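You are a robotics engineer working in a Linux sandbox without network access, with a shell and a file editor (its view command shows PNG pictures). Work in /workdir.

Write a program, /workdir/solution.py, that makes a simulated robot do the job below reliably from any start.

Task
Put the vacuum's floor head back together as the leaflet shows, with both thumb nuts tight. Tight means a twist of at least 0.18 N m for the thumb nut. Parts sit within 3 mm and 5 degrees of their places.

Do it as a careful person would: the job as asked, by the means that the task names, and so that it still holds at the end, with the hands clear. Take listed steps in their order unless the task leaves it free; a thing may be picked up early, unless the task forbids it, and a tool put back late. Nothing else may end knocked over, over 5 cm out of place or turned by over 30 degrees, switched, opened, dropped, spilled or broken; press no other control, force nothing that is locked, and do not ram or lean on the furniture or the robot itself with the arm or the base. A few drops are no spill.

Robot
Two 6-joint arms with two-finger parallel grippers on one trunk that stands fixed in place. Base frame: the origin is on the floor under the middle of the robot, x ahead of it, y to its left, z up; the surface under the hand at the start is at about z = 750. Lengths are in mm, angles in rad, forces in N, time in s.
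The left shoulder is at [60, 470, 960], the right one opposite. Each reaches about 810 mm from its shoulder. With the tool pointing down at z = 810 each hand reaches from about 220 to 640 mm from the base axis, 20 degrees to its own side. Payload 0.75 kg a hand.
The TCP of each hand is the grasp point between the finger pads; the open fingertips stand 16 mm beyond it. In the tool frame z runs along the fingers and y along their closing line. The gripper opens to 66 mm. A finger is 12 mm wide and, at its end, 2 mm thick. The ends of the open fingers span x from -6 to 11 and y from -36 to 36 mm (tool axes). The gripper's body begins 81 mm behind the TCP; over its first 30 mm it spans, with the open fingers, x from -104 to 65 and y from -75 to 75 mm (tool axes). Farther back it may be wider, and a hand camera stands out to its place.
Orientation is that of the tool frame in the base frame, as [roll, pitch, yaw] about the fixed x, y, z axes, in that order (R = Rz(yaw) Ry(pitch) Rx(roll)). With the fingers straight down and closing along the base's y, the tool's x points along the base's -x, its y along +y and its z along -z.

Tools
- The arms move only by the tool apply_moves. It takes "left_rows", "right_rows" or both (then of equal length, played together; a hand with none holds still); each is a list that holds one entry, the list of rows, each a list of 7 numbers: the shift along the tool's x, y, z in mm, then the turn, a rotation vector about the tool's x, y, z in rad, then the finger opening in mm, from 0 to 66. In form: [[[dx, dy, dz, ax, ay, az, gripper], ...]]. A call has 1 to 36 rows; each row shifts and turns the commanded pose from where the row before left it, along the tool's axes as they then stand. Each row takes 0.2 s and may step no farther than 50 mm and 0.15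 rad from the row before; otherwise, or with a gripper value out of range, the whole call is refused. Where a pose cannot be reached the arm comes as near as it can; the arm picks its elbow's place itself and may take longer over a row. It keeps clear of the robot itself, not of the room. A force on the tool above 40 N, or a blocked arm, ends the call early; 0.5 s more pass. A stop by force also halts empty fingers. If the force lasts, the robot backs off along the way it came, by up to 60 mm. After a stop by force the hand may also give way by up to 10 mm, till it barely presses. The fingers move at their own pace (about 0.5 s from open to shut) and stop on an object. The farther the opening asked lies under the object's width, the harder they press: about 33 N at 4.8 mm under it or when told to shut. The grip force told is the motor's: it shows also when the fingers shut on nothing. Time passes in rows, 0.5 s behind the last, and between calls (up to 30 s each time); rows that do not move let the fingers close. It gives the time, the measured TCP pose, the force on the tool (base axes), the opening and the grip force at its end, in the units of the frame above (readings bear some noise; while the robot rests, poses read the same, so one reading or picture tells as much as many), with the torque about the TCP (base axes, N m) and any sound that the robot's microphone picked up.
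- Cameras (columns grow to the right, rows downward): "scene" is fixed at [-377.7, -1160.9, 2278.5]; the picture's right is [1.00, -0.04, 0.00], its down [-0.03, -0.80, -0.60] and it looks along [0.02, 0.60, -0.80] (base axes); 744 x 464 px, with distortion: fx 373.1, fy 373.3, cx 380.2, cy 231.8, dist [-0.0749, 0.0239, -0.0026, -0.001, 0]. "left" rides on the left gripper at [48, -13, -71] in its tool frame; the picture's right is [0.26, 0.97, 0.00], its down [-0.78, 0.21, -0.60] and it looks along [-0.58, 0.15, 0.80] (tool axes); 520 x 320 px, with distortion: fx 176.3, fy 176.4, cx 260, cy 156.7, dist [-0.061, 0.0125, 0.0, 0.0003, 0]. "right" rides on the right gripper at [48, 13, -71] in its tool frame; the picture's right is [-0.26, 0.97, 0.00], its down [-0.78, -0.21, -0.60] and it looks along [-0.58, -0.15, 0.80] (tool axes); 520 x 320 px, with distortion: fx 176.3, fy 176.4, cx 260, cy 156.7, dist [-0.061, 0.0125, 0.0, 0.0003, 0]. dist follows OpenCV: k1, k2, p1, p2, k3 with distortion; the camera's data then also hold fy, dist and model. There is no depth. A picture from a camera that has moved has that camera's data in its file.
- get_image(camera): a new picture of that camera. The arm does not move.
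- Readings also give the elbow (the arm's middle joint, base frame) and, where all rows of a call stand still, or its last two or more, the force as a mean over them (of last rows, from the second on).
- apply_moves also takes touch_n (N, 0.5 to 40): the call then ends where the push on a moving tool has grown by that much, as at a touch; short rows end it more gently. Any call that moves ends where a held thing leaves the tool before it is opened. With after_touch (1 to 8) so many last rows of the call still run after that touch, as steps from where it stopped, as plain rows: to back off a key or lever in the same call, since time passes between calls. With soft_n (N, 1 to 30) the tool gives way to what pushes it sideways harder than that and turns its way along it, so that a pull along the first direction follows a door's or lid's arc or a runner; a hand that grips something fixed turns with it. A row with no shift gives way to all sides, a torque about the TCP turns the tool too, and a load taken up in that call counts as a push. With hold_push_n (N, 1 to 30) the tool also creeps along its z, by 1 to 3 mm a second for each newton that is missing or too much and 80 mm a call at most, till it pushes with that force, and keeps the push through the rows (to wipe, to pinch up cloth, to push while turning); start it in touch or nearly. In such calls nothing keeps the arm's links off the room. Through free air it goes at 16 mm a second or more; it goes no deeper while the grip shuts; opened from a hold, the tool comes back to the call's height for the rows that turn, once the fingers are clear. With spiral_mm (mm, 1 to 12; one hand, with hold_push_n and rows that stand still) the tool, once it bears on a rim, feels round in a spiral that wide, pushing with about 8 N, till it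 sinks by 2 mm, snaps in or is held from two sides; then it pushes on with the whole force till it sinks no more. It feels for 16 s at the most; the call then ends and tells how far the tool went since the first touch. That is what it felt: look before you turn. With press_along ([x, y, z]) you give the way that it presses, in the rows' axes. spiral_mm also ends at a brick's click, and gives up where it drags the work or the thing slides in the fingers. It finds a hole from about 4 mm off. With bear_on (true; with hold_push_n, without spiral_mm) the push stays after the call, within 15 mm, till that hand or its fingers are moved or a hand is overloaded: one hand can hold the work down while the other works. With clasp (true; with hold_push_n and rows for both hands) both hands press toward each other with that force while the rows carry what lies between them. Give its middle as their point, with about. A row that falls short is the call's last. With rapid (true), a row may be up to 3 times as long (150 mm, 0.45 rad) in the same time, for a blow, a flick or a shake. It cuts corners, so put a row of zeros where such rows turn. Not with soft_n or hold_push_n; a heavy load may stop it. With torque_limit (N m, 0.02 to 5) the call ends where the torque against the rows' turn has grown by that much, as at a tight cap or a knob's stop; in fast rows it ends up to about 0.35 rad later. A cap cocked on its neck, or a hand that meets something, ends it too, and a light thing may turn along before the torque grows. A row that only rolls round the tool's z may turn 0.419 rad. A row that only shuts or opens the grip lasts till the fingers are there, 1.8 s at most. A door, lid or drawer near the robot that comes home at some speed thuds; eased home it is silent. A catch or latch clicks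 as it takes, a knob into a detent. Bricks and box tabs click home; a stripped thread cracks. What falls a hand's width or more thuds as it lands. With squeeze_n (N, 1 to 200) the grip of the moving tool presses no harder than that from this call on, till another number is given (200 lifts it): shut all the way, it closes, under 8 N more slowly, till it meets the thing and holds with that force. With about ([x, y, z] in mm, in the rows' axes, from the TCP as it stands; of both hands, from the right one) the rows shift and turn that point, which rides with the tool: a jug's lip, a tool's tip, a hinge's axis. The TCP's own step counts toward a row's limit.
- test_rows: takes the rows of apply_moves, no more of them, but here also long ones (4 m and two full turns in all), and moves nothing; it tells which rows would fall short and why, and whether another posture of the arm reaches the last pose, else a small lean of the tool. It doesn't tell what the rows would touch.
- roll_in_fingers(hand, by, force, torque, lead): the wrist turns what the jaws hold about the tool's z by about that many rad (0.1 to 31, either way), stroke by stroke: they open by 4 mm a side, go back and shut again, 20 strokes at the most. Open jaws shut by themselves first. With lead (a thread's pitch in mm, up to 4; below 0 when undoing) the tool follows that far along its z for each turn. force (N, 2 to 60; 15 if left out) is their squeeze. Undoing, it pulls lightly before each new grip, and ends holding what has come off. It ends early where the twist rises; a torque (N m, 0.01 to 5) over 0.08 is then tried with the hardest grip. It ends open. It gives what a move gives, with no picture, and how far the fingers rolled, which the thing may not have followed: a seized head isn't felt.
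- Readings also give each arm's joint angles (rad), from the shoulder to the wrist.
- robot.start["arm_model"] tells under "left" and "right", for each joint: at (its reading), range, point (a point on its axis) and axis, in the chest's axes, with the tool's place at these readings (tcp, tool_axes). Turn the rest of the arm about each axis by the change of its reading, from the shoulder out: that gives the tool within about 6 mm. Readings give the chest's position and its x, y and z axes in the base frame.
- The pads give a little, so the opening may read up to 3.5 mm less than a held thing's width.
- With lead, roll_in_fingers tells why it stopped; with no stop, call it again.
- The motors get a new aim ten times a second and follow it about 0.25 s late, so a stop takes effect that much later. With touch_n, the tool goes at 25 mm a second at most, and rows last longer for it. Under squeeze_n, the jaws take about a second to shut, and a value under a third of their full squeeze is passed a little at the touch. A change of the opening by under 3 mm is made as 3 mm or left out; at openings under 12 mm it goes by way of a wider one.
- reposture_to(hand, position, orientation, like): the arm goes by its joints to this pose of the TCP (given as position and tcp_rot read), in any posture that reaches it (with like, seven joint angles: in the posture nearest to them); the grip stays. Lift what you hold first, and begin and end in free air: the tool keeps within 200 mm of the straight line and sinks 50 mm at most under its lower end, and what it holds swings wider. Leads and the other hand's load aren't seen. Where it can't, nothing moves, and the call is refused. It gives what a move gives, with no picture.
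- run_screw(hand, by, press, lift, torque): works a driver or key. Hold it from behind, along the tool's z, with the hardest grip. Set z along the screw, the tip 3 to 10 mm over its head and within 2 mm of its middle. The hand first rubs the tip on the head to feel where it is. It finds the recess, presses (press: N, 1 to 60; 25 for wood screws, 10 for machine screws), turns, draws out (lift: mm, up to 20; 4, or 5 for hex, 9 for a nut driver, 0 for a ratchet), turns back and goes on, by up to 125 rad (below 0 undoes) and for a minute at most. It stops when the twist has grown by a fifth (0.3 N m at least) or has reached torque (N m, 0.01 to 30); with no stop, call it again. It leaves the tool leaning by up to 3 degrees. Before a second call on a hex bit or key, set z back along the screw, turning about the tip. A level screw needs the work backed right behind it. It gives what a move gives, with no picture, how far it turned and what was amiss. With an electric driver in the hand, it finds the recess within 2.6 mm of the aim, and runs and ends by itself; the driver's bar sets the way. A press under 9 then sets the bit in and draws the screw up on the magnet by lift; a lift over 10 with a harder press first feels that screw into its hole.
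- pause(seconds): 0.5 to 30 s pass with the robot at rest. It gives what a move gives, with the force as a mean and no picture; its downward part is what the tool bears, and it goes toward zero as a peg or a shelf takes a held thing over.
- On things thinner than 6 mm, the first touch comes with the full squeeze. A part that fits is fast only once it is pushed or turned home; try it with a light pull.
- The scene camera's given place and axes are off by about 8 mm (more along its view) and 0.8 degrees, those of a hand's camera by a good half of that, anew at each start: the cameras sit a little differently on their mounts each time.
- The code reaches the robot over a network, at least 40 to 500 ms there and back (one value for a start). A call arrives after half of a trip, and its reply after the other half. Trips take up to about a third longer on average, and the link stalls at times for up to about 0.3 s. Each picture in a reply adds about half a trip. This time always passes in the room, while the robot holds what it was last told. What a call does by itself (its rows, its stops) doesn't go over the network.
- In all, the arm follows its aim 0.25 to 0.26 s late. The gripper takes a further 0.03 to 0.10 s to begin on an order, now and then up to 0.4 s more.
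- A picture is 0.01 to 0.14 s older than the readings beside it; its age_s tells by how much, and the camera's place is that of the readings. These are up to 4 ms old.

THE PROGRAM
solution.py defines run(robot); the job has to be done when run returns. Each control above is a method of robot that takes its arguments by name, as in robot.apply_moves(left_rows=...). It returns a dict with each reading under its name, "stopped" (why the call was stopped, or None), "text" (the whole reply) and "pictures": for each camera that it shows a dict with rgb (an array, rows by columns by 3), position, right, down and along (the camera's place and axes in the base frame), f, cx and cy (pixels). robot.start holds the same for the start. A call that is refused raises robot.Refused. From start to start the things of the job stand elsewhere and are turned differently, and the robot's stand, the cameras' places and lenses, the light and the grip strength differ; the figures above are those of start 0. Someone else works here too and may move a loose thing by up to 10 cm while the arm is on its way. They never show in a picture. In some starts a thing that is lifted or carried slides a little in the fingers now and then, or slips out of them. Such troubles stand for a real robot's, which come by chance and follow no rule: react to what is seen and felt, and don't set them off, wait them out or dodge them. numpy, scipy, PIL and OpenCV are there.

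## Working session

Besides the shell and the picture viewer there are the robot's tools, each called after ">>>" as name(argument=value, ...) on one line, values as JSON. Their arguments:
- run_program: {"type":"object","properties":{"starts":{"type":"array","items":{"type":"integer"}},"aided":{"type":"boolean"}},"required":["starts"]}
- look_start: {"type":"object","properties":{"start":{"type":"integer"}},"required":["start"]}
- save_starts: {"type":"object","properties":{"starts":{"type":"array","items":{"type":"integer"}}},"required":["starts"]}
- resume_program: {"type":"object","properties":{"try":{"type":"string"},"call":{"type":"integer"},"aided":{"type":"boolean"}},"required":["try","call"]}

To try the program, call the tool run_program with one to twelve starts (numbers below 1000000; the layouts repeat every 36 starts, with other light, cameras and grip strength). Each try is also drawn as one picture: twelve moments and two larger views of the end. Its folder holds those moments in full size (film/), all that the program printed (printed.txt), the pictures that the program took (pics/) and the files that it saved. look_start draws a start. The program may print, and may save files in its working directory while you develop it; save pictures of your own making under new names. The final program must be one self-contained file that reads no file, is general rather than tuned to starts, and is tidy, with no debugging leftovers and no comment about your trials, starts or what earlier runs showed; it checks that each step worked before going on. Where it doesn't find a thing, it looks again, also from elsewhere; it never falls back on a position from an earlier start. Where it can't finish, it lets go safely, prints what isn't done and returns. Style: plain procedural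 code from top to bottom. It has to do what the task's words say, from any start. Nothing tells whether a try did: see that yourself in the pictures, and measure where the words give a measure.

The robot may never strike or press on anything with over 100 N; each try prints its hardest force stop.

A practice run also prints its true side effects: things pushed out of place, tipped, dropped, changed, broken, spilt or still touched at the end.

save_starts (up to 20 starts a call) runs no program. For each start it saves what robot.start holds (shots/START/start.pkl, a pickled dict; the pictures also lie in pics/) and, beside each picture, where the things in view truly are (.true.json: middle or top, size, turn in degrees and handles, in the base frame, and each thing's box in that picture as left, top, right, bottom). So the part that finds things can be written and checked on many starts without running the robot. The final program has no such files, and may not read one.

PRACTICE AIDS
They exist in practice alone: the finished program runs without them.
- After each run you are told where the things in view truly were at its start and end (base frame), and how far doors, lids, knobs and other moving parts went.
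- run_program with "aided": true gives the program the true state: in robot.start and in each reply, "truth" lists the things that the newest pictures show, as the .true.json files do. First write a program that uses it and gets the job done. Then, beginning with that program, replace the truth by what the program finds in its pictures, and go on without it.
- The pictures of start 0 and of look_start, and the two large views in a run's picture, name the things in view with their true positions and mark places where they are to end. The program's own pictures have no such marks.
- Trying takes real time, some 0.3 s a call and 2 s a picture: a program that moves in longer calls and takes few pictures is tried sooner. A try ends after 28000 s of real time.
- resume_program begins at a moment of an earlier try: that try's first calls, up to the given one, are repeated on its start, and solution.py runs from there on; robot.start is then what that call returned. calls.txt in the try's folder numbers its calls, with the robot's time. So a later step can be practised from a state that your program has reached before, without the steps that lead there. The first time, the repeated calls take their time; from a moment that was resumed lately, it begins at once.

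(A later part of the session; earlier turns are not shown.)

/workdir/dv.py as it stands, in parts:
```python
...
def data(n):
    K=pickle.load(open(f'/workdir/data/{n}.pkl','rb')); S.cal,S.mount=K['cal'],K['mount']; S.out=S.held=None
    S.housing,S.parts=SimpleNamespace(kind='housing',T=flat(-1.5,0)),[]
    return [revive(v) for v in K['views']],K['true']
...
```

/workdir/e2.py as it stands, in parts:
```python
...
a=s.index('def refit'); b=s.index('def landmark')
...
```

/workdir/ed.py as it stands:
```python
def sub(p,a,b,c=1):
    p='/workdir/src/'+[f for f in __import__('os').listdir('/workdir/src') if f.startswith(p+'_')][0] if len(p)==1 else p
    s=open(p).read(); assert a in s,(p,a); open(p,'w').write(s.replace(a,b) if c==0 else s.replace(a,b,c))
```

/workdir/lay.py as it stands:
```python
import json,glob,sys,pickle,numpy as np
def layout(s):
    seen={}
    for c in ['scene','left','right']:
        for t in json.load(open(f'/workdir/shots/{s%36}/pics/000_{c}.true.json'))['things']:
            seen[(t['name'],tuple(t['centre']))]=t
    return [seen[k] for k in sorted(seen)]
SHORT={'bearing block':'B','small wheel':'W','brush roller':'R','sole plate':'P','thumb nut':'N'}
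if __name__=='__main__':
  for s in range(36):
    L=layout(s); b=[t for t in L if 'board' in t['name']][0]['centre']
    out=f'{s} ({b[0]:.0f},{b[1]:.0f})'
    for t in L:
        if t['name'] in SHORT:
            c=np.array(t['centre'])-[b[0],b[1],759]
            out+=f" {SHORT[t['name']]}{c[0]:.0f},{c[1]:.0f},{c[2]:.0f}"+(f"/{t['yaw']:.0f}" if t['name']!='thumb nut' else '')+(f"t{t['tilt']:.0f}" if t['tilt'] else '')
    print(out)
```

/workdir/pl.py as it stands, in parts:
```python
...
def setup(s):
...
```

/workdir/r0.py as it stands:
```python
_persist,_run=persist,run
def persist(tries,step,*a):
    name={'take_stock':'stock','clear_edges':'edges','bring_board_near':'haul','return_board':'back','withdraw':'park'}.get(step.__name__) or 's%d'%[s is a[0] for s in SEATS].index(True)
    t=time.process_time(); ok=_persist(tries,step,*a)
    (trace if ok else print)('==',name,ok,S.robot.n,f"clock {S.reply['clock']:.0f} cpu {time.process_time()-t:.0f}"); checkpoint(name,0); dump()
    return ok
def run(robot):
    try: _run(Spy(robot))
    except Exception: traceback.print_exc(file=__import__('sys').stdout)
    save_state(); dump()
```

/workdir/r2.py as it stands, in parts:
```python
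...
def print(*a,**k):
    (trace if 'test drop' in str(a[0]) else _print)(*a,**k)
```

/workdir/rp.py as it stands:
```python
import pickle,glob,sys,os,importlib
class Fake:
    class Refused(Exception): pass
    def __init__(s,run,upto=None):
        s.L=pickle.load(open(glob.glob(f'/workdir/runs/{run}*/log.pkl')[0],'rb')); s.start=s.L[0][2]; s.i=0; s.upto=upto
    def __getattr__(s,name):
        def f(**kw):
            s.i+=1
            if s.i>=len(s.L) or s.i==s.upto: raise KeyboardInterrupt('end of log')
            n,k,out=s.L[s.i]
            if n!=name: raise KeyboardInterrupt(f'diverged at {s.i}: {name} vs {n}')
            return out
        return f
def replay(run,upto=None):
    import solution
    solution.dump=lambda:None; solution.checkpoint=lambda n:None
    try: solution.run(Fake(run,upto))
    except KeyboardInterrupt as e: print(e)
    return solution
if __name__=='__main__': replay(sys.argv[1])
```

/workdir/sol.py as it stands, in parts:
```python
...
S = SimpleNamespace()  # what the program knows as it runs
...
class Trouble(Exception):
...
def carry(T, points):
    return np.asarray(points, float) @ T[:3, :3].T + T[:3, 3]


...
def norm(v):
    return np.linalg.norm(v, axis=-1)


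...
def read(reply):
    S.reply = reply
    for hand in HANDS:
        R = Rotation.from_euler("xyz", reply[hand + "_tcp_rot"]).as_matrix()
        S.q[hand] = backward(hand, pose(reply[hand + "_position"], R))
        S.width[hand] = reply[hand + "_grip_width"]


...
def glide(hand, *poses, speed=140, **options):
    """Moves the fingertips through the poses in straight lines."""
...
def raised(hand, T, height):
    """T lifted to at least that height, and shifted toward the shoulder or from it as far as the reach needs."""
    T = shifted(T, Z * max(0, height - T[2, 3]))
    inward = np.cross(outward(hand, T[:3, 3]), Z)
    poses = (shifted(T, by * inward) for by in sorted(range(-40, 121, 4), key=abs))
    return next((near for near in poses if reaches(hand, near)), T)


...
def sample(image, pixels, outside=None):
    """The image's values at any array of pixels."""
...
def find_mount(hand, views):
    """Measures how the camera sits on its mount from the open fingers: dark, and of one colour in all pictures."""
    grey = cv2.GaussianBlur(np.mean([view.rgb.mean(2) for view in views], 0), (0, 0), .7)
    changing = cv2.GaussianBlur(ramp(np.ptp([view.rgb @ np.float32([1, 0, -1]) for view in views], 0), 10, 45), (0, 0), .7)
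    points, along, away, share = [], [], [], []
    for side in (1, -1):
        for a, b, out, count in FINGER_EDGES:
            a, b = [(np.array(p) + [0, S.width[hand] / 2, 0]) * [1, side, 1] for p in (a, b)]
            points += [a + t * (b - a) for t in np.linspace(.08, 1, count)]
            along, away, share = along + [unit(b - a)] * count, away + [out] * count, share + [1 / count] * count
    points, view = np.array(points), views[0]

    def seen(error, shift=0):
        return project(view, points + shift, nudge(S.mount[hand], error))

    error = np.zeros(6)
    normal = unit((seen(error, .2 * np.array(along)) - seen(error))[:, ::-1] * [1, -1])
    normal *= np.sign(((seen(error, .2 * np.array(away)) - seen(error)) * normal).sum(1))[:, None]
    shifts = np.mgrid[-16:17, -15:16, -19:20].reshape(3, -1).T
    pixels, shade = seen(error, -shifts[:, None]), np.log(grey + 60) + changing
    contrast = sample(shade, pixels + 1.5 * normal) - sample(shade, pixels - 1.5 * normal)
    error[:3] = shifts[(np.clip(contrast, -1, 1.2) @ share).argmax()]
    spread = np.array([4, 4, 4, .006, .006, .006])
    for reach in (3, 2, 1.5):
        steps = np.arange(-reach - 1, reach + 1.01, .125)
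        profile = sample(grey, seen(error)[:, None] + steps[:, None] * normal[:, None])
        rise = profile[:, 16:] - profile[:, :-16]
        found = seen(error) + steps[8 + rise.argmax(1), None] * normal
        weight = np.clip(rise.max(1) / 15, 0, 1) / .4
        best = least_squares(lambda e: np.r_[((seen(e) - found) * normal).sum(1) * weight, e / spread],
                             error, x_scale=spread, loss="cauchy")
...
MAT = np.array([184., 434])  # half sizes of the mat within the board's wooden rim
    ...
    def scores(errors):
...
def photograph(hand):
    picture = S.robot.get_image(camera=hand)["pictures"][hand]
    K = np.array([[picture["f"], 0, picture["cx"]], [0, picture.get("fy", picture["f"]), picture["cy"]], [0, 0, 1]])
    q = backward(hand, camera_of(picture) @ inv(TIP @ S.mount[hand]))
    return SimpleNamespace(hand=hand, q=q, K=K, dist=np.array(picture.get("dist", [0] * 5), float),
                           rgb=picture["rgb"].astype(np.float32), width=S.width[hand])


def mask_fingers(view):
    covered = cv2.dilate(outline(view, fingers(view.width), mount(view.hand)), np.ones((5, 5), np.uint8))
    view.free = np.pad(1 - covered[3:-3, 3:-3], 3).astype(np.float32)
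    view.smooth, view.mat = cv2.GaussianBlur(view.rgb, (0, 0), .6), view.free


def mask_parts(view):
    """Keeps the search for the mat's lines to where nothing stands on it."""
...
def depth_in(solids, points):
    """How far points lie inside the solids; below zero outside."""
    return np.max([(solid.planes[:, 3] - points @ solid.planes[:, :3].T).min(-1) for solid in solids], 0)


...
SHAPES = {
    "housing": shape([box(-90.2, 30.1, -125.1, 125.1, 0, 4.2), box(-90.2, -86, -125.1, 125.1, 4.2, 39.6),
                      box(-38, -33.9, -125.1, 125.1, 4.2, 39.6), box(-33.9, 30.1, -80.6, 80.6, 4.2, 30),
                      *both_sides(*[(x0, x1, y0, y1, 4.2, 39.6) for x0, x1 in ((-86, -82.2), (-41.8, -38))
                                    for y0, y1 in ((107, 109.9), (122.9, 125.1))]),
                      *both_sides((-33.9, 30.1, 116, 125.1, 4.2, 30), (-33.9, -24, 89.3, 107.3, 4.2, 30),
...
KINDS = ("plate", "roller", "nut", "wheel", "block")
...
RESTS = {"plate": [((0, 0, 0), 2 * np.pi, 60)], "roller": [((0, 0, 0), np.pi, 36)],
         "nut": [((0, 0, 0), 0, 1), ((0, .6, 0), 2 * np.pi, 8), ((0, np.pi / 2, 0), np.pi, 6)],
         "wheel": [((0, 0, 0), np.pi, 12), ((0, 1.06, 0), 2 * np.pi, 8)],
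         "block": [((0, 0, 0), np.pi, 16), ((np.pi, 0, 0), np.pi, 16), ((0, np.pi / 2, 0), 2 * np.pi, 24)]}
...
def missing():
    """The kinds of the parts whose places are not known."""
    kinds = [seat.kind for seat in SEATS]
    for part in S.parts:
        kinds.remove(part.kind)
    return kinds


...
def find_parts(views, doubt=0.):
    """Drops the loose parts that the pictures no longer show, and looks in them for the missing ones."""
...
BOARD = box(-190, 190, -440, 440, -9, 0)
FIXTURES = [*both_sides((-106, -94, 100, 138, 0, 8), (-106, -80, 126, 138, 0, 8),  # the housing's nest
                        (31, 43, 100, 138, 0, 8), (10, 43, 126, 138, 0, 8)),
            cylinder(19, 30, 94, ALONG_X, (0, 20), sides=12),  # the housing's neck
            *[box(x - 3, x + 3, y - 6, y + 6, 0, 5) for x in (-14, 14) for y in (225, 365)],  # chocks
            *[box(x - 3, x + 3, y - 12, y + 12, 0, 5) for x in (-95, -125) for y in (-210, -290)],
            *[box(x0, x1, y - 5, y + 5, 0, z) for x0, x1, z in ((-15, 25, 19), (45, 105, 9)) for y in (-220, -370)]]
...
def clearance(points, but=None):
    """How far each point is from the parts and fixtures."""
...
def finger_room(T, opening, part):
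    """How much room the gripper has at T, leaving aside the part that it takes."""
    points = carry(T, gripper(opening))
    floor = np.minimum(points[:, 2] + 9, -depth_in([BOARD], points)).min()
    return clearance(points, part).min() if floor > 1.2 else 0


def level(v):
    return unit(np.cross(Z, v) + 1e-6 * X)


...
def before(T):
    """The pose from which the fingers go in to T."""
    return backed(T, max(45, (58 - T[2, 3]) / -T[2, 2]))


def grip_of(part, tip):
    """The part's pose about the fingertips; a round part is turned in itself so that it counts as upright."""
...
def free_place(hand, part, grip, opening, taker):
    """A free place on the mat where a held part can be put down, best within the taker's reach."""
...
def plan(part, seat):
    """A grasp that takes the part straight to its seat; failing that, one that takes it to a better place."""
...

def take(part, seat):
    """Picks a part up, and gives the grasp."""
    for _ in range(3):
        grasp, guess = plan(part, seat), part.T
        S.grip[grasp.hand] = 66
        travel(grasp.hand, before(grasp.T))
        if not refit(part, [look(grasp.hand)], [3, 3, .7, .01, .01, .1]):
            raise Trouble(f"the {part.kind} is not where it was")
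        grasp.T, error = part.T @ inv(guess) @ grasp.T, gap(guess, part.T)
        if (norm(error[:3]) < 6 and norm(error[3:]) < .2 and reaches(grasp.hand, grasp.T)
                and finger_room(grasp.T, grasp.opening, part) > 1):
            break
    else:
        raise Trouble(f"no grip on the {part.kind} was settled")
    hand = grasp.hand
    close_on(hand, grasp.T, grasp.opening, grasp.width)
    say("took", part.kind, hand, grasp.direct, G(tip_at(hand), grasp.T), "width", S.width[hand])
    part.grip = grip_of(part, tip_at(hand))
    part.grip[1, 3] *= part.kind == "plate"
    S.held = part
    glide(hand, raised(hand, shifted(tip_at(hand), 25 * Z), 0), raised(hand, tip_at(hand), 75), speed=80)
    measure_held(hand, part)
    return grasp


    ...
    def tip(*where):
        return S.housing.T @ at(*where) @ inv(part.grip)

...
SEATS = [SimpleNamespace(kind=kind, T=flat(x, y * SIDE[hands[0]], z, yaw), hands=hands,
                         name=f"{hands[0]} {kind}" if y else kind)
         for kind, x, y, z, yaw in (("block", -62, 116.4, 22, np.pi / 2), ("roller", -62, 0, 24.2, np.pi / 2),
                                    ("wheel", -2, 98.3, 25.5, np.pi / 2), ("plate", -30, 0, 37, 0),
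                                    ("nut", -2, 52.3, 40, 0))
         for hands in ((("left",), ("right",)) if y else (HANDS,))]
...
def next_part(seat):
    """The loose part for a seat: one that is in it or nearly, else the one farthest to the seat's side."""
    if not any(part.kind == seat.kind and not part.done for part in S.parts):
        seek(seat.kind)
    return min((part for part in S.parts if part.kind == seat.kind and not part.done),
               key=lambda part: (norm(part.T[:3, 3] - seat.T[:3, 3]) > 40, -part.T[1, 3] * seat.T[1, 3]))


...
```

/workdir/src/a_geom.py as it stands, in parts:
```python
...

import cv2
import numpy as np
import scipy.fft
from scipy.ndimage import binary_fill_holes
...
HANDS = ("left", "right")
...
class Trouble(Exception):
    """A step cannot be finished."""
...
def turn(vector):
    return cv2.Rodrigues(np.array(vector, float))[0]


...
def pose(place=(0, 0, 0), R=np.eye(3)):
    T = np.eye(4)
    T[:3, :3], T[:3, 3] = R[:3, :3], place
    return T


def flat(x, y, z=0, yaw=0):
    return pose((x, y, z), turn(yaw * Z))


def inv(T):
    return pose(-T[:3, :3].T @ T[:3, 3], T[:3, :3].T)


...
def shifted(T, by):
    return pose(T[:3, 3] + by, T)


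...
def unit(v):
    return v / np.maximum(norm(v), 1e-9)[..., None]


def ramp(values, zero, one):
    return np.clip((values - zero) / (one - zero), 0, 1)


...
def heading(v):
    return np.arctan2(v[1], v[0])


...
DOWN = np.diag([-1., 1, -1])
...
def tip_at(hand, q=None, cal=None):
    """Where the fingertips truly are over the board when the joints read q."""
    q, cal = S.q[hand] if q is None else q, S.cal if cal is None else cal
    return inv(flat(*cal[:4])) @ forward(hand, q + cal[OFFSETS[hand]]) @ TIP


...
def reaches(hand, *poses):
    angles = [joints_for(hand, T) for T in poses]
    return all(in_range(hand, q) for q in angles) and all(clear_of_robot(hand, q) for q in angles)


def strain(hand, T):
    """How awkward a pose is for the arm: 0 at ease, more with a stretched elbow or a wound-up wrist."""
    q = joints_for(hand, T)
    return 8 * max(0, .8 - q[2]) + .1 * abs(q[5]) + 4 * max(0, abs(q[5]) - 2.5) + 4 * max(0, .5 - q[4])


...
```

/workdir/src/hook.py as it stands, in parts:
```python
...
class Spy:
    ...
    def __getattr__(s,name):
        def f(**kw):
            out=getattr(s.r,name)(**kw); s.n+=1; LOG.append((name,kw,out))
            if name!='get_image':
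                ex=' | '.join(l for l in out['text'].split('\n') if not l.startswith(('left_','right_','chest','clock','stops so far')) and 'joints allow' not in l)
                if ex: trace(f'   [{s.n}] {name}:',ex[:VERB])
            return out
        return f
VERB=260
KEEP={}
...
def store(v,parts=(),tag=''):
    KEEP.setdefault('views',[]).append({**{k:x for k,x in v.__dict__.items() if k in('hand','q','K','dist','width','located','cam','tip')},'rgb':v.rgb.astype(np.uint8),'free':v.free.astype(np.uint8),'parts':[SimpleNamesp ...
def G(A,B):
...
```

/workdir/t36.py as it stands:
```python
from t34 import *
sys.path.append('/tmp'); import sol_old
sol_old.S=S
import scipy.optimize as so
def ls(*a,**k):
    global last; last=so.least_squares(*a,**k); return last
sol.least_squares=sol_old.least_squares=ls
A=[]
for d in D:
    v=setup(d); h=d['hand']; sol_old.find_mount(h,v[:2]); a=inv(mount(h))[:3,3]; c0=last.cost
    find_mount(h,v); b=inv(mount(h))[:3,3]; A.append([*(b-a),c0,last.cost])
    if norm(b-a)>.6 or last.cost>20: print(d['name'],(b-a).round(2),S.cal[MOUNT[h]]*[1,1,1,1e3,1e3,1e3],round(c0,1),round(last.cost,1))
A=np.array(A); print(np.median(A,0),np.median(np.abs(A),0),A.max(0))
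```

```bash
cd /workdir && python - <<'E'
from ed import sub
sub('f','''            tries.append((share * count / (count + 10) + .3 * score - .06 * (rank > 0), part))''','''            sunk = depth_in([BOARD, *FIXTURES], carry(part.T, SHAPES[kind].points)).max() > 3.5
            tries.append((share * count / (count + 10) + .3 * score - .06 * (rank > 0) - .15 * sunk, part))''')
E
cat > t41.py <<'E'
from dv import *
import sol
lp=sol.likely_part
def f(kind,poses,views):
    m,p=lp(kind,poses,views)
    if p is not None: out.append((kind,m,p))
    return m,p
sol.likely_part=f; sol.say=lambda *a:None
for n in sys.argv[1:]:
    out=[]; V,tr=data(n)
    for v in V: mask_parts(v)
    find_parts(V); s=''
    for k in KINDS:
        good=[m for kk,m,p in out if kk==k and any(p is q for q in S.parts)]; bad=[m for kk,m,p in out if kk==k and not any(p is q for q in S.parts)]
        s+=f" {k[0]} {min(good,default=0):.2f}/{max(bad,default=0):.2f}"
    err=max(min(norm((p.T[:3,3]-t.T[:3,3])[:2]) for p in S.parts if p.kind==t.kind) for t in tr if t.kind!='housing')
    print(n,missing(),s,f'{err:.1f}',flush=True)
E
python -c "import dv"; (python t41.py $(seq 36 53) > o1.txt 2>&1 & sleep 3; python t41.py $(seq 54 71) > o2.txt 2>&1; wait); cat o1.txt o2.txt
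```

```text
Traceback (most recent call last):
  File "/workdir/t41.py", line 12, in <module>
    find_parts(V); s=''
    ~~~~~~~~~~^^^
  File "/workdir/sol.py", line 1082, in find_parts
    part.T, 1 if part.done else 5) for part in [S.housing, *S.parts]], 0)
                 ^^^^^^^^^
AttributeError: 'types.SimpleNamespace' object has no attribute 'done'
Traceback (most recent call last):
  File "/workdir/t41.py", line 12, in <module>
    find_parts(V); s=''
    ~~~~~~~~~~^^^
  File "/workdir/sol.py", line 1082, in find_parts
    part.T, 1 if part.done else 5) for part in [S.housing, *S.parts]], 0)
                 ^^^^^^^^^
AttributeError: 'types.SimpleNamespace' object has no attribute 'done'
```

```bash
cd /workdir && grep -nE "drop|found|Mishap|took|==|seat " runs/054_start125/trace.txt | sed -n 14,60p | cut -c1-130
```

```text
37:[141] took block left True [-0.4 -0.4  0.3] [ 4.  4. -3.] width 11.0
38:  (test drop) block
39:Mishap: test drop.
40:[153] found block [-80.  167.6   7.6] [-1.   -0.07  0.05] 0.94
41:[153] seat block [-14.47  51.91 -14.45   1.38]
43:Mishap: the block is not where it was.
45:[170] found block [-86.2 246.2  11.4] [-1.   -0.04  0.01] 0.86
46:[170] seat block [-20.84 130.47 -10.62   1.41]
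48:Mishap: the fingers shut to 0 mm instead of 47 mm.
50:[192] found block [-93.5 229.6   7. ] [-0.99 -0.09  0.04] 0.99
51:[192] seat block [-28.12 113.83 -15.02   1.39]
53:[200] took block left False [-0.4  1.5  0.9] [-8. -8.  4.] width 46.5
57:[220] seat block [ -3.17  83.87 -15.14   1.37]
59:[228] took block left False [-0.1 -0.2  0.7] [-1.  7. -7.] width 46.2
63:[243] seat block [ -4.84  83.47 -14.88   1.38]
65:[252] took block left False [0.1 1.1 0.7] [-3.  8. -2.] width 46.2
69:[270] seat block [ -3.48  83.12 -15.04   1.37]
71:[278] took block left False [-1.1  0.5  0.5] [-13. -13.  -5.] width 46.2
75:[293] seat block [ -4.    83.42 -15.06   1.38]
77:[301] took block left False [1.3 0.1 0.2] [-1. -3. -8.] width 46.2
81:[316] seat block [ -4.91  83.94 -15.02   1.39]
83:[325] took block left False [-0.5  0.   0.4] [ -2.  -1. -16.] width 46.2
87:Mishap: the block does not get into its seat.
89:[349] seat block [ -2.89  82.28 -15.01   1.38]
91:[359] took block left False [0.3 0.1 0.3] [-4.  1.  2.] width 46.2
95:[376] seat block [-77.96 141.5  -15.09   1.37]
97:[388] took block left False [-0.4 -0.5 -0.8] [-12. -20.   7.] width 46.2
101:[406] seat block [-77.99 141.44 -15.38   1.36]
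103:[415] took block left False [ 0.2 -0.7  0.6] [1. 2. 2.] width 46.2
107:[431] seat block [-78.38 141.5  -15.17   1.37]
109:[439] took block left False [ 0.8 -1.4 -0.2] [ -5.  -1. -11.] width 46.2
113:[453] seat block [-78.81 142.82 -15.38   1.38]
115:[461] took block left False [-0.8 -0.8 -0.2] [-0. -0. -6.] width 46.2
119:[476] seat block [-78.52 142.69 -15.12   1.38]
121:[485] took block left False [-1.5  0.1  0.4] [-14. -12.  -7.] width 46.2
125:Mishap: the block does not get into its seat.
127:[507] seat block [-79.28 143.99 -15.01   1.36]
129:[515] took block left False [ 0.   0.  -0.1] [ 2.  4. -4.] width 46.2
133:[533] seat block [-65.46 184.19 -15.11   1.38]
135:[541] took block left False [ 0.  -0.4  0.7] [ 2.  1. -4.] width 46.2
139:[558] seat block [-64.45 184.29 -15.12   1.38]
141:[566] took block left False [ 1.  -0.7  0.4] [ -9.  -0. -10.] width 46.2
145:[582] seat block [-65.42 183.93 -15.09   1.38]
147:[590] took block left False [ 1.1 -1.9  0.7] [-1.  3.  1.] width 46.2
151:[604] seat block [-65.24 184.46 -15.07   1.38]
153:[612] took block left False [-0.1 -0.9  1.1] [-5. -0. -1.] width 46.2
157:[627] seat block [-65.74 184.38 -14.9    1.39]
```

```bash
cd /workdir && sed -i "s/T=flat(-1.5,0)),\[\]/T=flat(-1.5,0),done=True,place=np.eye(4)),[]/" dv.py && python - <<'E'
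from ed import sub
sub('g','''    turns = [(0, np.eye(3)), (9, DOWN @ grip[:3, :3])]
    if part.kind == "block":
        turns += [(4, turn(a * Y)) for a in (np.pi / 2, -np.pi / 2)]
''','''    turns = [(0, np.eye(3)), (9, DOWN @ grip[:3, :3])]
    if part.kind == "block":
        turns += [(0, turn(a * Y)) for a in (.12, -.12, np.pi / 2, -np.pi / 2)]
''')
sub('g','''poses.append((cost + 2 * (1 + tip[2, 2]), pose''','''poses.append((cost + 7 * np.arccos(np.clip(R[2, 2], -1, 1)) + 2 * (1 + tip[2, 2]), pose''')
sub('f','''        for yaw in np.arange(8) * RESTS[kind][rank][1] / 8 if kind == "wheel" else [0]:''','''        for yaw in np.linspace(0, RESTS[kind][rank][1], {"wheel": 8, "block": max(1, rank)}.get(kind, 1), False):''')
E
cat > t42.py <<'E'
import sys; a=sys.argv[1:]; sys.argv=sys.argv[:1]
from pl import *
for s in map(int,a):
    setup(s); S.cal[:2]=max(420,S.home[0]-155),0; rng=np.random.default_rng(s); seat=SEATS[s%2]; p=next_part(seat); out=f'{s}:'; t=time.time()
    for _ in range(50):
        T=flat(*np.clip(p.T[:2,3]+rng.normal(size=2)*15,[-175,-420],[175,420]),6.2,rng.uniform(0,7))@pose(R=turn(np.pi/2*Y))
        if clearance(carry(T,SHAPES['block'].points),p).min()>1: break
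    p.T=T; out+=f'({T[0,3]:.0f},{T[1,3]:.0f})'
    try:
        for i in range(5):
            g=plan(p,seat); out+=f' {g.hand[0].upper()}{np.arccos(-g.T[2,2]):.2f}'
            if g.direct: break
            grip=grip_of(p,g.T); T=free_place(g.hand,p,grip,g.opening,g.taker)[1]; out+=f'>{np.arccos(-(T@inv(grip))[2,2]):.2f}({T[0,3]:.0f},{T[1,3]:.0f},t{np.arccos(T[2,2]):.1f})'
            p.T=T if T[2,2]<.9 else flat(*T[:2,3],18,heading(T[:3,1])-np.pi/2)
        else: out+=' LOOP'
    except Trouble as e: out+=' FAIL'
    print(out,f'{time.time()-t:.0f}s',flush=True)
E
python -c "import dv"; (python t41.py $(seq 36 71) > o1.txt 2>&1 & sleep 3; timeout 400 python t42.py $(seq 0 15); wait); cat o1.txt
```

```text
0:(-112,343) L0.67>0.78(-130,340,t0.1) L0.00 4s
1:(-169,64) L0.67>0.78(-70,-180,t0.1) R0.00 5s
2:(-141,326) L0.00>0.00(-145,360,t1.6) L0.00>0.00(-145,360,t1.6) L0.00>0.00(-145,360,t1.6) L0.00>0.00(-145,360,t1.6) L0.00>0.00(-145,360,t1.6) LOOP 9s
3:(-133,87) L0.11>0.11(-145,80,t1.6) R0.67>0.78(-145,-100,t0.1) R0.00 11s
4:(-175,135) L0.67>0.78(-145,200,t0.1) L0.00 3s
5:(-163,31) R0.00>0.00(-145,40,t1.6) R0.00>0.00(-145,40,t1.6) R0.00>0.00(-145,40,t1.6) R0.00>0.00(-145,40,t1.6) R0.00>0.00(-145,40,t1.6) LOOP 25s
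6:(-111,383) L0.00>0.00(-130,380,t1.6) L0.00>0.00(-130,380,t1.6) L0.00>0.00(-130,380,t1.6) L0.00>0.00(-130,380,t1.6) L0.00>0.00(-130,380,t1.6) LOOP 12s
7:(-169,38) L0.00>0.00(-145,40,t1.6) L0.00>0.00(-145,40,t1.6) L0.00>0.00(-145,40,t1.6) L0.00>0.00(-145,40,t1.6) L0.00>0.00(-145,40,t1.6) LOOP 31s
8:(-175,277) L0.00>0.00(-145,320,t1.6) L0.00>0.00(-145,320,t1.6) L0.00>0.00(-145,320,t1.6) L0.00>0.00(-145,320,t1.6) L0.00>0.00(-145,320,t1.6) LOOP 7s
9:(-175,62) R0.00>0.00(-145,40,t1.6) L0.00>0.00(-145,40,t1.6) L0.00>0.00(-145,40,t1.6) L0.00>0.00(-145,40,t1.6) L0.00>0.00(-145,40,t1.6) LOOP 27s
10:(-143,325) L0.00>0.00(-145,240,t1.6) L0.00>0.00(-145,240,t1.6) L0.00>0.00(-145,240,t1.6) L0.00>0.00(-145,240,t1.6) L0.00>0.00(-145,240,t1.6) LOOP 10s
11:(-163,-63) R0.00>0.00(-145,-60,t1.6) R0.00>0.00(-145,-60,t1.6) R0.00>0.00(-145,-60,t1.6) R0.00>0.00(-145,-60,t1.6) R0.00>0.00(-145,-60,t1.6) LOOP 25s
12:(-128,253) L0.67>0.78(-130,260,t0.1) L0.00 5s
13:(-126,83) L0.22>0.22(-145,40,t1.6) R0.00>0.00(-145,40,t1.6) R0.00>0.00(-145,40,t1.6) R0.00>0.00(-145,40,t1.6) R0.00>0.00(-145,40,t1.6) LOOP 23s
14:(-133,175) L0.00>0.00(-130,200,t1.6) L0.00>0.00(-130,200,t1.6) L0.00>0.00(-130,200,t1.6) L0.00>0.00(-130,200,t1.6) L0.00>0.00(-130,200,t1.6) LOOP 11s
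15:(-158,38) R0.00>0.00(-145,40,t1.6) R0.00>0.00(-145,40,t1.6) R0.00>0.00(-145,40,t1.6) R0.00>0.00(-145,40,t1.6) R0.00>0.00(-145,40,t1.6) LOOP 29s
36 []  p 1.13/0.00 r 0.90/0.00 n 0.99/0.36 w 0.85/0.50 b 0.86/0.58 1.0
37 []  p 1.12/0.00 r 0.88/0.00 n 0.90/0.57 w 0.89/0.41 b 0.91/0.52 0.8
38 []  p 1.04/0.00 r 0.90/0.00 n 0.92/0.45 w 0.77/0.42 b 0.88/0.48 0.6
39 []  p 1.12/0.00 r 0.88/0.00 n 0.97/0.44 w 0.80/0.48 b 0.89/0.52 0.8
40 []  p 1.12/0.00 r 0.94/0.00 n 0.99/0.39 w 0.88/0.44 b 0.92/0.53 0.9
41 []  p 1.13/0.00 r 0.80/0.00 n 0.81/0.49 w 0.84/0.56 b 0.90/0.59 1.0
42 ['wheel']  p 1.13/0.00 r 0.91/0.00 n 0.91/0.50 w 0.87/0.56 b 0.85/0.65 386.9
43 []  p 1.06/0.00 r 0.86/0.00 n 0.87/0.38 w 0.85/0.39 b 0.83/0.48 0.8
44 []  p 1.10/0.00 r 0.63/0.00 n 0.79/0.37 w 0.82/0.45 b 0.81/0.51 0.6
45 []  p 1.08/0.00 r 0.75/0.00 n 0.90/0.50 w 0.80/0.43 b 0.85/0.55 1.5
46 []  p 1.03/0.00 r 0.84/0.00 n 1.01/0.43 w 0.69/0.40 b 0.87/0.51 1.1
47 []  p 1.11/0.00 r 0.85/0.00 n 0.81/0.50 w 0.85/0.51 b 0.86/0.51 0.7
48 []  p 1.03/0.00 r 0.85/0.00 n 1.01/0.39 w 0.79/0.43 b 0.86/0.53 0.8
49 []  p 1.13/0.00 r 0.86/0.00 n 0.90/0.59 w 0.82/0.44 b 0.91/0.50 0.8
50 []  p 1.13/0.00 r 0.77/0.00 n 1.04/0.49 w 0.72/0.46 b 0.88/0.61 1.5
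51 []  p 1.07/0.00 r 0.76/0.00 n 0.88/0.36 w 0.78/0.40 b 0.79/0.40 0.6
52 []  p 1.11/0.00 r 0.69/0.00 n 0.98/0.42 w 0.79/0.40 b 0.86/0.53 1.7
53 []  p 1.09/0.00 r 0.87/0.00 n 1.02/0.41 w 0.77/0.31 b 0.87/0.52 1.9
54 []  p 1.07/0.00 r 0.85/0.00 n 0.75/0.49 w 0.78/0.44 b 0.81/0.54 1.2
55 []  p 1.11/0.00 r 0.88/0.00 n 0.93/0.43 w 0.83/0.44 b 0.91/0.49 0.9
56 []  p 1.13/0.00 r 0.82/0.00 n 1.00/0.45 w 0.83/0.47 b 0.89/0.55 0.8
57 []  p 1.06/0.00 r 0.89/0.00 n 0.99/0.49 w 0.86/0.47 b 0.89/0.54 0.9
58 []  p 1.10/0.00 r 0.94/0.00 n 0.98/0.42 w 0.83/0.41 b 0.87/0.40 0.8
Traceback (most recent call last):
  File "/workdir/t41.py", line 16, in <module>
    err=max(min(norm((p.T[:3,3]-t.T[:3,3])[:2]) for p in S.parts if p.kind==t.kind) for t in tr if t.kind!='housing')
  File "/workdir/t41.py", line 16, in <genexpr>
    err=max(min(norm((p.T[:3,3]-t.T[:3,3])[:2]) for p in S.parts if p.kind==t.kind) for t in tr if t.kind!='housing')
            ~~~^^^^^^^^^^^^^^^^^^^^^^^^^^^^^^^^^^^^^^^^^^^^^^^^^^^^^^^^^^^^^^^^^^^^
ValueError: min() iterable argument is empty
```

```bash
cd /workdir && python - <<'E'
from ed import sub
sub('g','''def free_place(hand''','''def can_be_righted(block, T):
    """Whether a block that lies on its side at T can be gripped at the slant from which a hand stands it up."""
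    z = -unit(Z + T[:3, 2])
    tip = pose(T[:3, 3], np.c_[np.cross(level(z), z), level(z), z])
    near = [shifted(at, by * level(level(z))) for at in (tip, before(tip), shifted(tip, 70 * Z)) for by in (-10, 10)]
    return any(reaches(hand, *near) for hand in HANDS) and finger_room(tip, 65, block) > 8


def free_place(hand''')
sub('g','''        for T in sorted(places, key=lambda T: strain(hand, T @ inv(grip))):
''','''        if part.kind == "block" and abs(rest[2, 2]) < .01:
            places = [T for T in places if can_be_righted(part, T)]
        for T in sorted(places, key=lambda T: strain(hand, T @ inv(grip))):
''')
sub('g','''    options = [(costs[i] + cost, spots[i], rest) for i in np.flatnonzero(room > 20) for cost, rest in poses]
    for cost, spot, rest in sorted(options, key=lambda option: option[0])[:None if part is S.held else 80]:
''','''    best = [i for i in np.argsort(costs) if room[i] > 20][:None if part is S.held else 80]
    options = [(costs[i] + cost, spots[i], rest) for i in best for cost, rest in poses]
    for cost, spot, rest in sorted(options, key=lambda option: option[0]):
''')
E
python - <<'E'
from dv import *
z=-unit(Z+X); print(np.cross(level(z),z))
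E
sed -i 's/if p.kind==t.kind) for t/if p.kind==t.kind or missing()) for t/' t41.py
(python t41.py $(seq 59 71) > o1.txt 2>&1 & sleep 3; timeout 500 python t42.py $(seq 0 15); wait); cat o1.txt
```

```text
[ 0.71  0.   -0.71]
0:(-112,343) L0.67>0.78(-130,340,t0.1) L0.00 6s
1:(-169,64) L0.67>0.78(-70,-180,t0.1) R0.00 37s
2:(-141,326) L0.00>0.00(-145,360,t1.6) L0.79>0.79(-145,360,t0.0) L0.00 6s
3:(-133,87) R0.11>0.11(-130,-360,t1.6) R0.79>0.79(-130,-360,t0.0) R0.00 17s
4:(-175,135) L0.67>0.78(-145,200,t0.1) L0.00 6s
5:(-163,31) R0.00>0.00(-70,-360,t1.6) R0.67>0.78(-70,-360,t0.1) R0.00 43s
6:(-111,383) L0.00>0.00(-130,380,t1.6) L0.79>0.79(-130,380,t0.0) L0.00 8s
7:(-169,38) R0.00>0.00(-30,-280,t1.6) R0.67>0.78(-30,-280,t0.1) R0.00 48s
8:(-175,277) L0.00>0.00(-145,320,t1.6) L0.79>0.79(-145,320,t0.0) L0.00 5s
9:(-175,62) R0.00>0.00(-160,-280,t1.6) R0.79>0.79(-70,-360,t0.0) R0.00 39s
10:(-143,325) L0.00>0.00(-30,300,t1.6) L0.67>0.78(-30,300,t0.1) L0.00 9s
11:(-163,-63) R0.00>0.00(-145,-360,t1.6) R0.79>0.79(-145,-360,t0.0) R0.00 24s
12:(-128,253) L0.67>0.78(-130,260,t0.1) L0.00 5s
13:(-126,83) R0.11>0.11(-145,-360,t1.6) R0.79>0.79(-145,-360,t0.0) R0.00 13s
14:(-133,175) L0.00>0.00(-130,200,t1.6) L0.79>0.79(-130,200,t0.0) L0.00 10s
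15:(-158,38) R0.00>0.00(-145,-340,t1.6) R0.79>0.79(-145,-360,t0.0) R0.00 45s
59 ['wheel', 'wheel', 'plate', 'nut', 'nut']  p 0.00/0.75 r 0.64/0.00 n 0.00/0.60 w 0.00/0.50 b 0.72/0.56 434.0
60 []  p 1.13/0.00 r 0.93/0.00 n 0.97/0.33 w 0.87/0.43 b 0.89/0.58 1.2
61 []  p 1.11/0.00 r 0.94/0.00 n 1.02/0.57 w 0.84/0.53 b 0.92/0.59 0.8
62 []  p 1.03/0.00 r 0.90/0.00 n 0.85/0.42 w 0.81/0.49 b 0.82/0.49 0.8
63 []  p 1.13/0.00 r 0.88/0.00 n 0.99/0.41 w 0.80/0.45 b 0.92/0.57 0.8
64 []  p 1.07/0.00 r 0.90/0.00 n 0.85/0.48 w 0.90/0.45 b 0.86/0.58 0.9
65 []  p 1.10/0.00 r 0.96/0.00 n 0.94/0.51 w 0.74/0.41 b 0.82/0.48 0.6
66 []  p 1.10/0.00 r 0.87/0.00 n 0.81/0.51 w 0.72/0.50 b 0.88/0.51 0.8
67 []  p 1.11/0.00 r 0.91/0.00 n 0.98/0.55 w 0.82/0.43 b 0.80/0.51 0.9
68 []  p 1.12/0.00 r 0.88/0.00 n 0.88/0.34 w 0.81/0.48 b 0.91/0.53 0.7
69 []  p 1.08/0.00 r 0.78/0.00 n 0.92/0.34 w 0.88/0.54 b 0.91/0.57 0.9
70 []  p 1.13/0.00 r 0.84/0.00 n 0.85/0.52 w 0.76/0.49 b 0.90/0.58 0.9
71 []  p 1.13/0.00 r 0.86/0.00 n 0.86/0.54 w 0.87/0.48 b 0.89/0.50 1.3
```

```bash
cd /workdir && python - <<'E'
from ed import sub
sub('h','''def take(part, seat):''','''def lift(hand, part):
    """Lifts a held part; one from the board's edge is first brought in over the mat, if there is room."""
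    inward = np.r_[np.clip(part.T[:2, 3], 30 - MAT, MAT - 30) - part.T[:2, 3], 0]
    up = shifted(tip_at(hand), 18 * Z)
    over = shifted(up, inward)
    if (norm(inward) > 25 and reaches(hand, over) and finger_room(over, S.width[hand], part) > 5
            and clearance(carry(over @ part.grip, SHAPES[part.kind].points), part).min() > 5):
        glide(hand, up, over, raised(hand, over, 75), speed=50)
    else:
        glide(hand, raised(hand, shifted(up, 7 * Z), 0), raised(hand, up, 75), speed=80)


def take(part, seat):''')
sub('h','''    glide(hand, raised(hand, shifted(tip_at(hand), 25 * Z), 0), raised(hand, tip_at(hand), 75), speed=80)
    measure_held''','''    lift(hand, part)
    measure_held''')
sub('c','''rgb=picture["rgb"].astype(np.float32), width''','''rgb=picture["rgb"], width''')
sub('c','''    view.free = np.pad(1 - covered[3:-3, 3:-3], 3).astype(np.float32)
    view.smooth, view.mat = cv2.GaussianBlur(view.rgb, (0, 0), .6), view.free''','''    view.free = view.mat = np.pad(1 - covered[3:-3, 3:-3], 3)
    view.smooth = cv2.GaussianBlur(view.rgb.astype(np.float32), (0, 0), .6)''')
sub('c','''    changing = cv2.GaussianBlur(ramp(np.ptp([view.rgb @ np.float32([1, 0, -1]) for view in views], 0), 10, 45), (0, 0), .7)''','''    changing = cv2.GaussianBlur(ramp(np.ptp([view.rgb @ [1., 0, -1] for view in views], 0), 10, 45), (0, 0), .7)''')
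sub('c','''    shifts = np.mgrid[-16:17, -15:16, -19:20].reshape(3, -1).T
    pixels, shade = seen(error, -shifts[:, None]), np.log(grey + 60) + changing
    contrast = sample(shade, pixels + 1.5 * normal) - sample(shade, pixels - 1.5 * normal)
    error[:3] = shifts[(np.clip(contrast, -1, 1.2) @ share).argmax()]
''','''    shifts, shade, scores = np.mgrid[-17:18, -17:18, -19:20].reshape(3, -1).T, np.log(grey + 60) + changing, []
    for batch in np.array_split(shifts, 20):
        pixels = seen(error, -batch[:, None])
        contrast = sample(shade, pixels + 1.5 * normal) - sample(shade, pixels - 1.5 * normal)
        scores.extend(np.clip(contrast, -1, 1.2) @ share)
    error[:3] = shifts[np.argmax(scores)]
''')
sub('src/hook.py','''LOG.append((name,kw,out))''','''LOG.append((name,kw,{**out,'pictures':{c:{**p,'rgb':None} for c,p in out.get('pictures',{}).items()}}))''')
sub('src/hook.py','''    KEEP.setdefault('views',[]).append({**{k:x for k,x in v.__dict__.items() if k in('hand','q','K','dist','width','located','cam','tip')},'rgb':v.rgb.astype(np.uint8),'free':v.free.astype(np.uint8),''','''    if STORE: KEEP.setdefault('views',[]).append({**{k:x for k,x in v.__dict__.items() if k in('hand','q','K','dist','width','located','cam','tip')},'rgb':v.rgb,'free':v.free,''')
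sub('src/hook.py','''VERB=260''','''VERB=260; STORE=False''')
sub('src/hook.py',"""'stops so far'))""","""'stops so far','head pan'))""")
sub('rp.py','''s.i=0; s.upto=upto''','''s.i=0; s.upto=upto
        s.pics=[f for f in sorted(glob.glob(f'/workdir/runs/{run}*/pics/*.png'),key=lambda f:int(os.path.basename(f).split('_')[0])) if '/000_' not in f]''')
sub('rp.py','''            return out
''','''            import cv2
            return {**out,'pictures':{c:{**p,'rgb':cv2.imread(s.pics.pop(0))[...,::-1].copy()} for c,p in out.get('pictures',{}).items()}}
''')
E
python - <<'E'
import pickle,cv2,numpy as np
from rp import Fake
F=Fake('053_start93'); P=[p['rgb'] for n,k,o in F.L[1:] for p in o.get('pictures',{}).values()]
print(len(P),len(F.pics),P[0].dtype,all((cv2.imread(f)[...,::-1]==p).all() for f,p in zip(F.pics,P)))
E
python t36.py; python t40.py 133_326 132_382; (python pl.py $(seq 0 17) > o1.txt & sleep 3; python pl.py $(seq 18 35); wait; cat o1.txt)
```

```text
115 115 uint8 True
054_start105l [ 2.75 -1.61  6.97] [ 4.65 -3.36 -1.57 -4.29  3.63 -6.34] 13.9 8.9
054_start105r [-3.09 -2.19  7.86] [-6.96 -0.34  7.26  4.32 -7.68 14.51] 15.3 10.8
054_start132l [ 2.55 -1.69  7.54] [  6.65  -1.08  -7.36   0.84  12.09 -15.17] 14.1 9.0
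42.pkll [ 2.44 -1.95  8.37] [ 6.48 -1.67 -7.13 -4.61  5.2  -8.38] 15.5 9.6
53.pklr [-2.77 -1.83  7.81] [-1.41 -0.63  3.67 -0.37  6.33  8.16] 16.6 15.0
[-0.    0.   -0.01  9.68  9.16] [0.02 0.02 0.06 9.68 9.16] [ 2.75  0.1   8.37 16.61 15.01]
133_326 [] 0.39/0.61 [-209 -24   7.] 0.0 | 0.75/0.59 [-118  -4  15.] 0.9 | 0.42/0.54 [-95 51 25.] 0.0 | 0.38/0.53 [-217  -6  23.] 0.0 | 0.59/0.49 [-96 -71 20.] 0.1
132_382 [] 0.74/0.58 [ 114 -199  16.] 0.9 | 0.34/0.57 [ 63 -24 22.] 0.0 | 0.52/0.51 [40 32 9.] 0.8 | 0.33/0.48 [ 112 -247  21.] 0.0 | 0.49/0.47 [ 112 -293  17.] 0.0
18: enR>(-145,-360) enR>(-145,-40) | bL bR0.1 rL wL0.7 wR pR0.1 nL nR 6s
19: | bL bL>(-145,40) bR rL wL0.2 wR pR0.1 nR>(-145,-40) nL nR 6s
20: | bL bL>(-145,40) bR rL wR>(-145,-40) wL wR pR nR0.2>(-145,-40) nL nR 7s
21: ewR>(-145,-120) | bL bL>(-145,-20) bR rL wL0.6 wR pR nR>(-145,-40) nL nR 9s
22: | bL bL>(-145,40) bR rL wR>(-145,-40) wL wR pR0.1 nR>(-145,-40) nL nR 7s
23: | bL bL>(-145,-40) bR rL wL wR pR0.1 nR0.2>(-145,-40) nL nR 7s
24: | bL bR rL wR>(-145,-40) wL wR pR0.1 nR>(-145,-40) nL nR 5s
25: enR>(-145,-380) | bL bL>(-145,80) bR0.2 rL wL wR pR0.1 nR0.2>(-145,-40) nL nR 7s
26: ebL>(-145,200) | bL bL>(-145,40) bR rL wR0.3>(-145,-40) wL wR pR nR>(-145,-40) nL 10s
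27: | bL bL>(-145,-40) bR rL wL wR pR0.1 nR>(-145,-40) nL nR 6s
28: enR>(-145,-120) | bL bL0.2>(-145,40) bR rL wR>(-145,-40) wL wR pR nL0.2 nR 6s
29: | bL bR rL wL wR pR0.1 nR>(-145,-40) nL nR 7s
30: ebR>(-145,20) ewR>(-145,-100) enR>(-145,-160) | bL bR rL wL wR pR0.1 nR>(-145,-40) nL nR 7s
31: | bL0.1>(110,120) bL bR rL wL0.6 wR pR0.1 nR>(-145,-40) nL nR 7s
32: ewR>(-145,-40) ewR>(-145,-160) | bL bL>(-145,40) bR rL wL wR pR nR>(-145,-40) nL nR 8s
33: | bL bL>(-145,40) bR rL wL wR0.2 pR0.1 nL0.2 nR 3s
34: enR>(-145,-360) | bL bL>(-145,40) bR rL wL wR pR0.1 nR>(-145,-40) nL nR 10s
35: ewR>(-145,-380) enR>(-145,-120) | bL bR0.1 rL wR0.2>(-145,-40) wL wR pR0.1 nL0.2 nR 5s
0: ewR>(-145,-340) | bL bR rL wR0.2>(-145,-40) wL wR pR0.1 nR>(-145,-40) nL nR 5s
1: ewR>(-145,-160) | bL bR rL wR>(-145,-40) wL wR pR0.1 nR>(-145,-40) nL nR 6s
2: ebL>(-145,200) | bL bL>(-145,40) bR rL wR>(-145,-40) wL wR pR0.1 nR>(-145,-40) nL nR 6s
3: | bL bL>(-145,80) bR0.1 rL wL wR pR0.1 nR0.1>(-145,-40) nL nR 7s
4: ewR>(-160,-380) | bL bR rL wR>(-145,-40) wL wR pR nR>(-145,-40) nL nR 7s
5: enR>(-130,-360) | bL bR rL wR>(-145,-40) wL wR pR0.1 nR>(-145,-40) nL nR0.1 8s
6: enR>(-145,-360) | bL bL>(-145,-40) bR rL wL wR pR0.1 nR>(-145,-40) nL nR 9s
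7: | bL bR rL wL0.6 wR pR0.1 nR0.1>(-145,-40) nL nR 5s
8: ewR>(-145,-360) enR>(-145,-160) | bL0.2 bL>(-145,40) bR rL wL wR pR0.1 nR>(-145,-40) nL nR 8s
9: | bL bR rL wL0.6 wR pR0.1 nR>(-145,-40) nL nR 6s
10: | bL>(-145,240) bL bR0.2 rL wR>(-145,-40) wL wR pR0.1 nR0.2>(-145,-40) nL nR0.1 7s
11: enR>(-145,-360) | bL bR rL wR0.2>(-145,-40) wL wR pR0.1 nR>(-145,-40) nL nR 10s
12: | bL bL>(-145,-40) bR rL wL wR pR nR>(-145,-40) nL nR 7s
13: enR>(-145,-380) | bL bR0.1 rL wR>(-145,-40) wL wR pR0.1 nR>(-145,-40) nL nR 6s
14: ebL>(-145,40) ewR>(-145,-380) | bL bR rL wL0.1 wR pR0.1 nR>(-145,-40) nL nR 5s
15: | bL bR rL wR>(-145,-40) wL wR pR0.1 nL0.2 nR 3s
16: ewL>(-145,40) ewR>(-70,-380) | bL bR rL wL wR pR nR0.1>(-145,-40) nL nR 4s
17: | bL bR0.1 rL wL wR pR0.1 nR>(-145,-40) nL nR 7s
```

```bash
cd /workdir && cat > r2.py <<'E'
_lift=lift; DROPS={'block':1,'wheel':2,'roller':1,'plate':1,'nut':1}
def lift(hand,part):
    if DROPS[part.kind] and not S.mishaps and S.cal[0]<S.home[0]-30:
        DROPS[part.kind]-=1
        T=raised(hand,shifted(tip_at(hand),32*Z),0)
        glide(hand,T,speed=80)
        print('  (test drop)',part.kind)
        S.held=None; w=S.width[hand]+9
        read(S.robot.apply_moves(**{hand+'_rows':[[[0,0,0,0,0,0,float(min(w,66))]]*3+[[0]*7]*4]})); S.held=part
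        raise Trouble('test drop')
    _lift(hand,part)
_print=print
def print(*a,**k):
    (trace if 'test drop' in str(a[0]) else _print)(*a,**k)
E
rm -f runs/054*/keep.pkl runs/053*/keep.pkl runs/05[01]*/keep.pkl; ./mk r0.py r2.py
```

```text
(no output)
```

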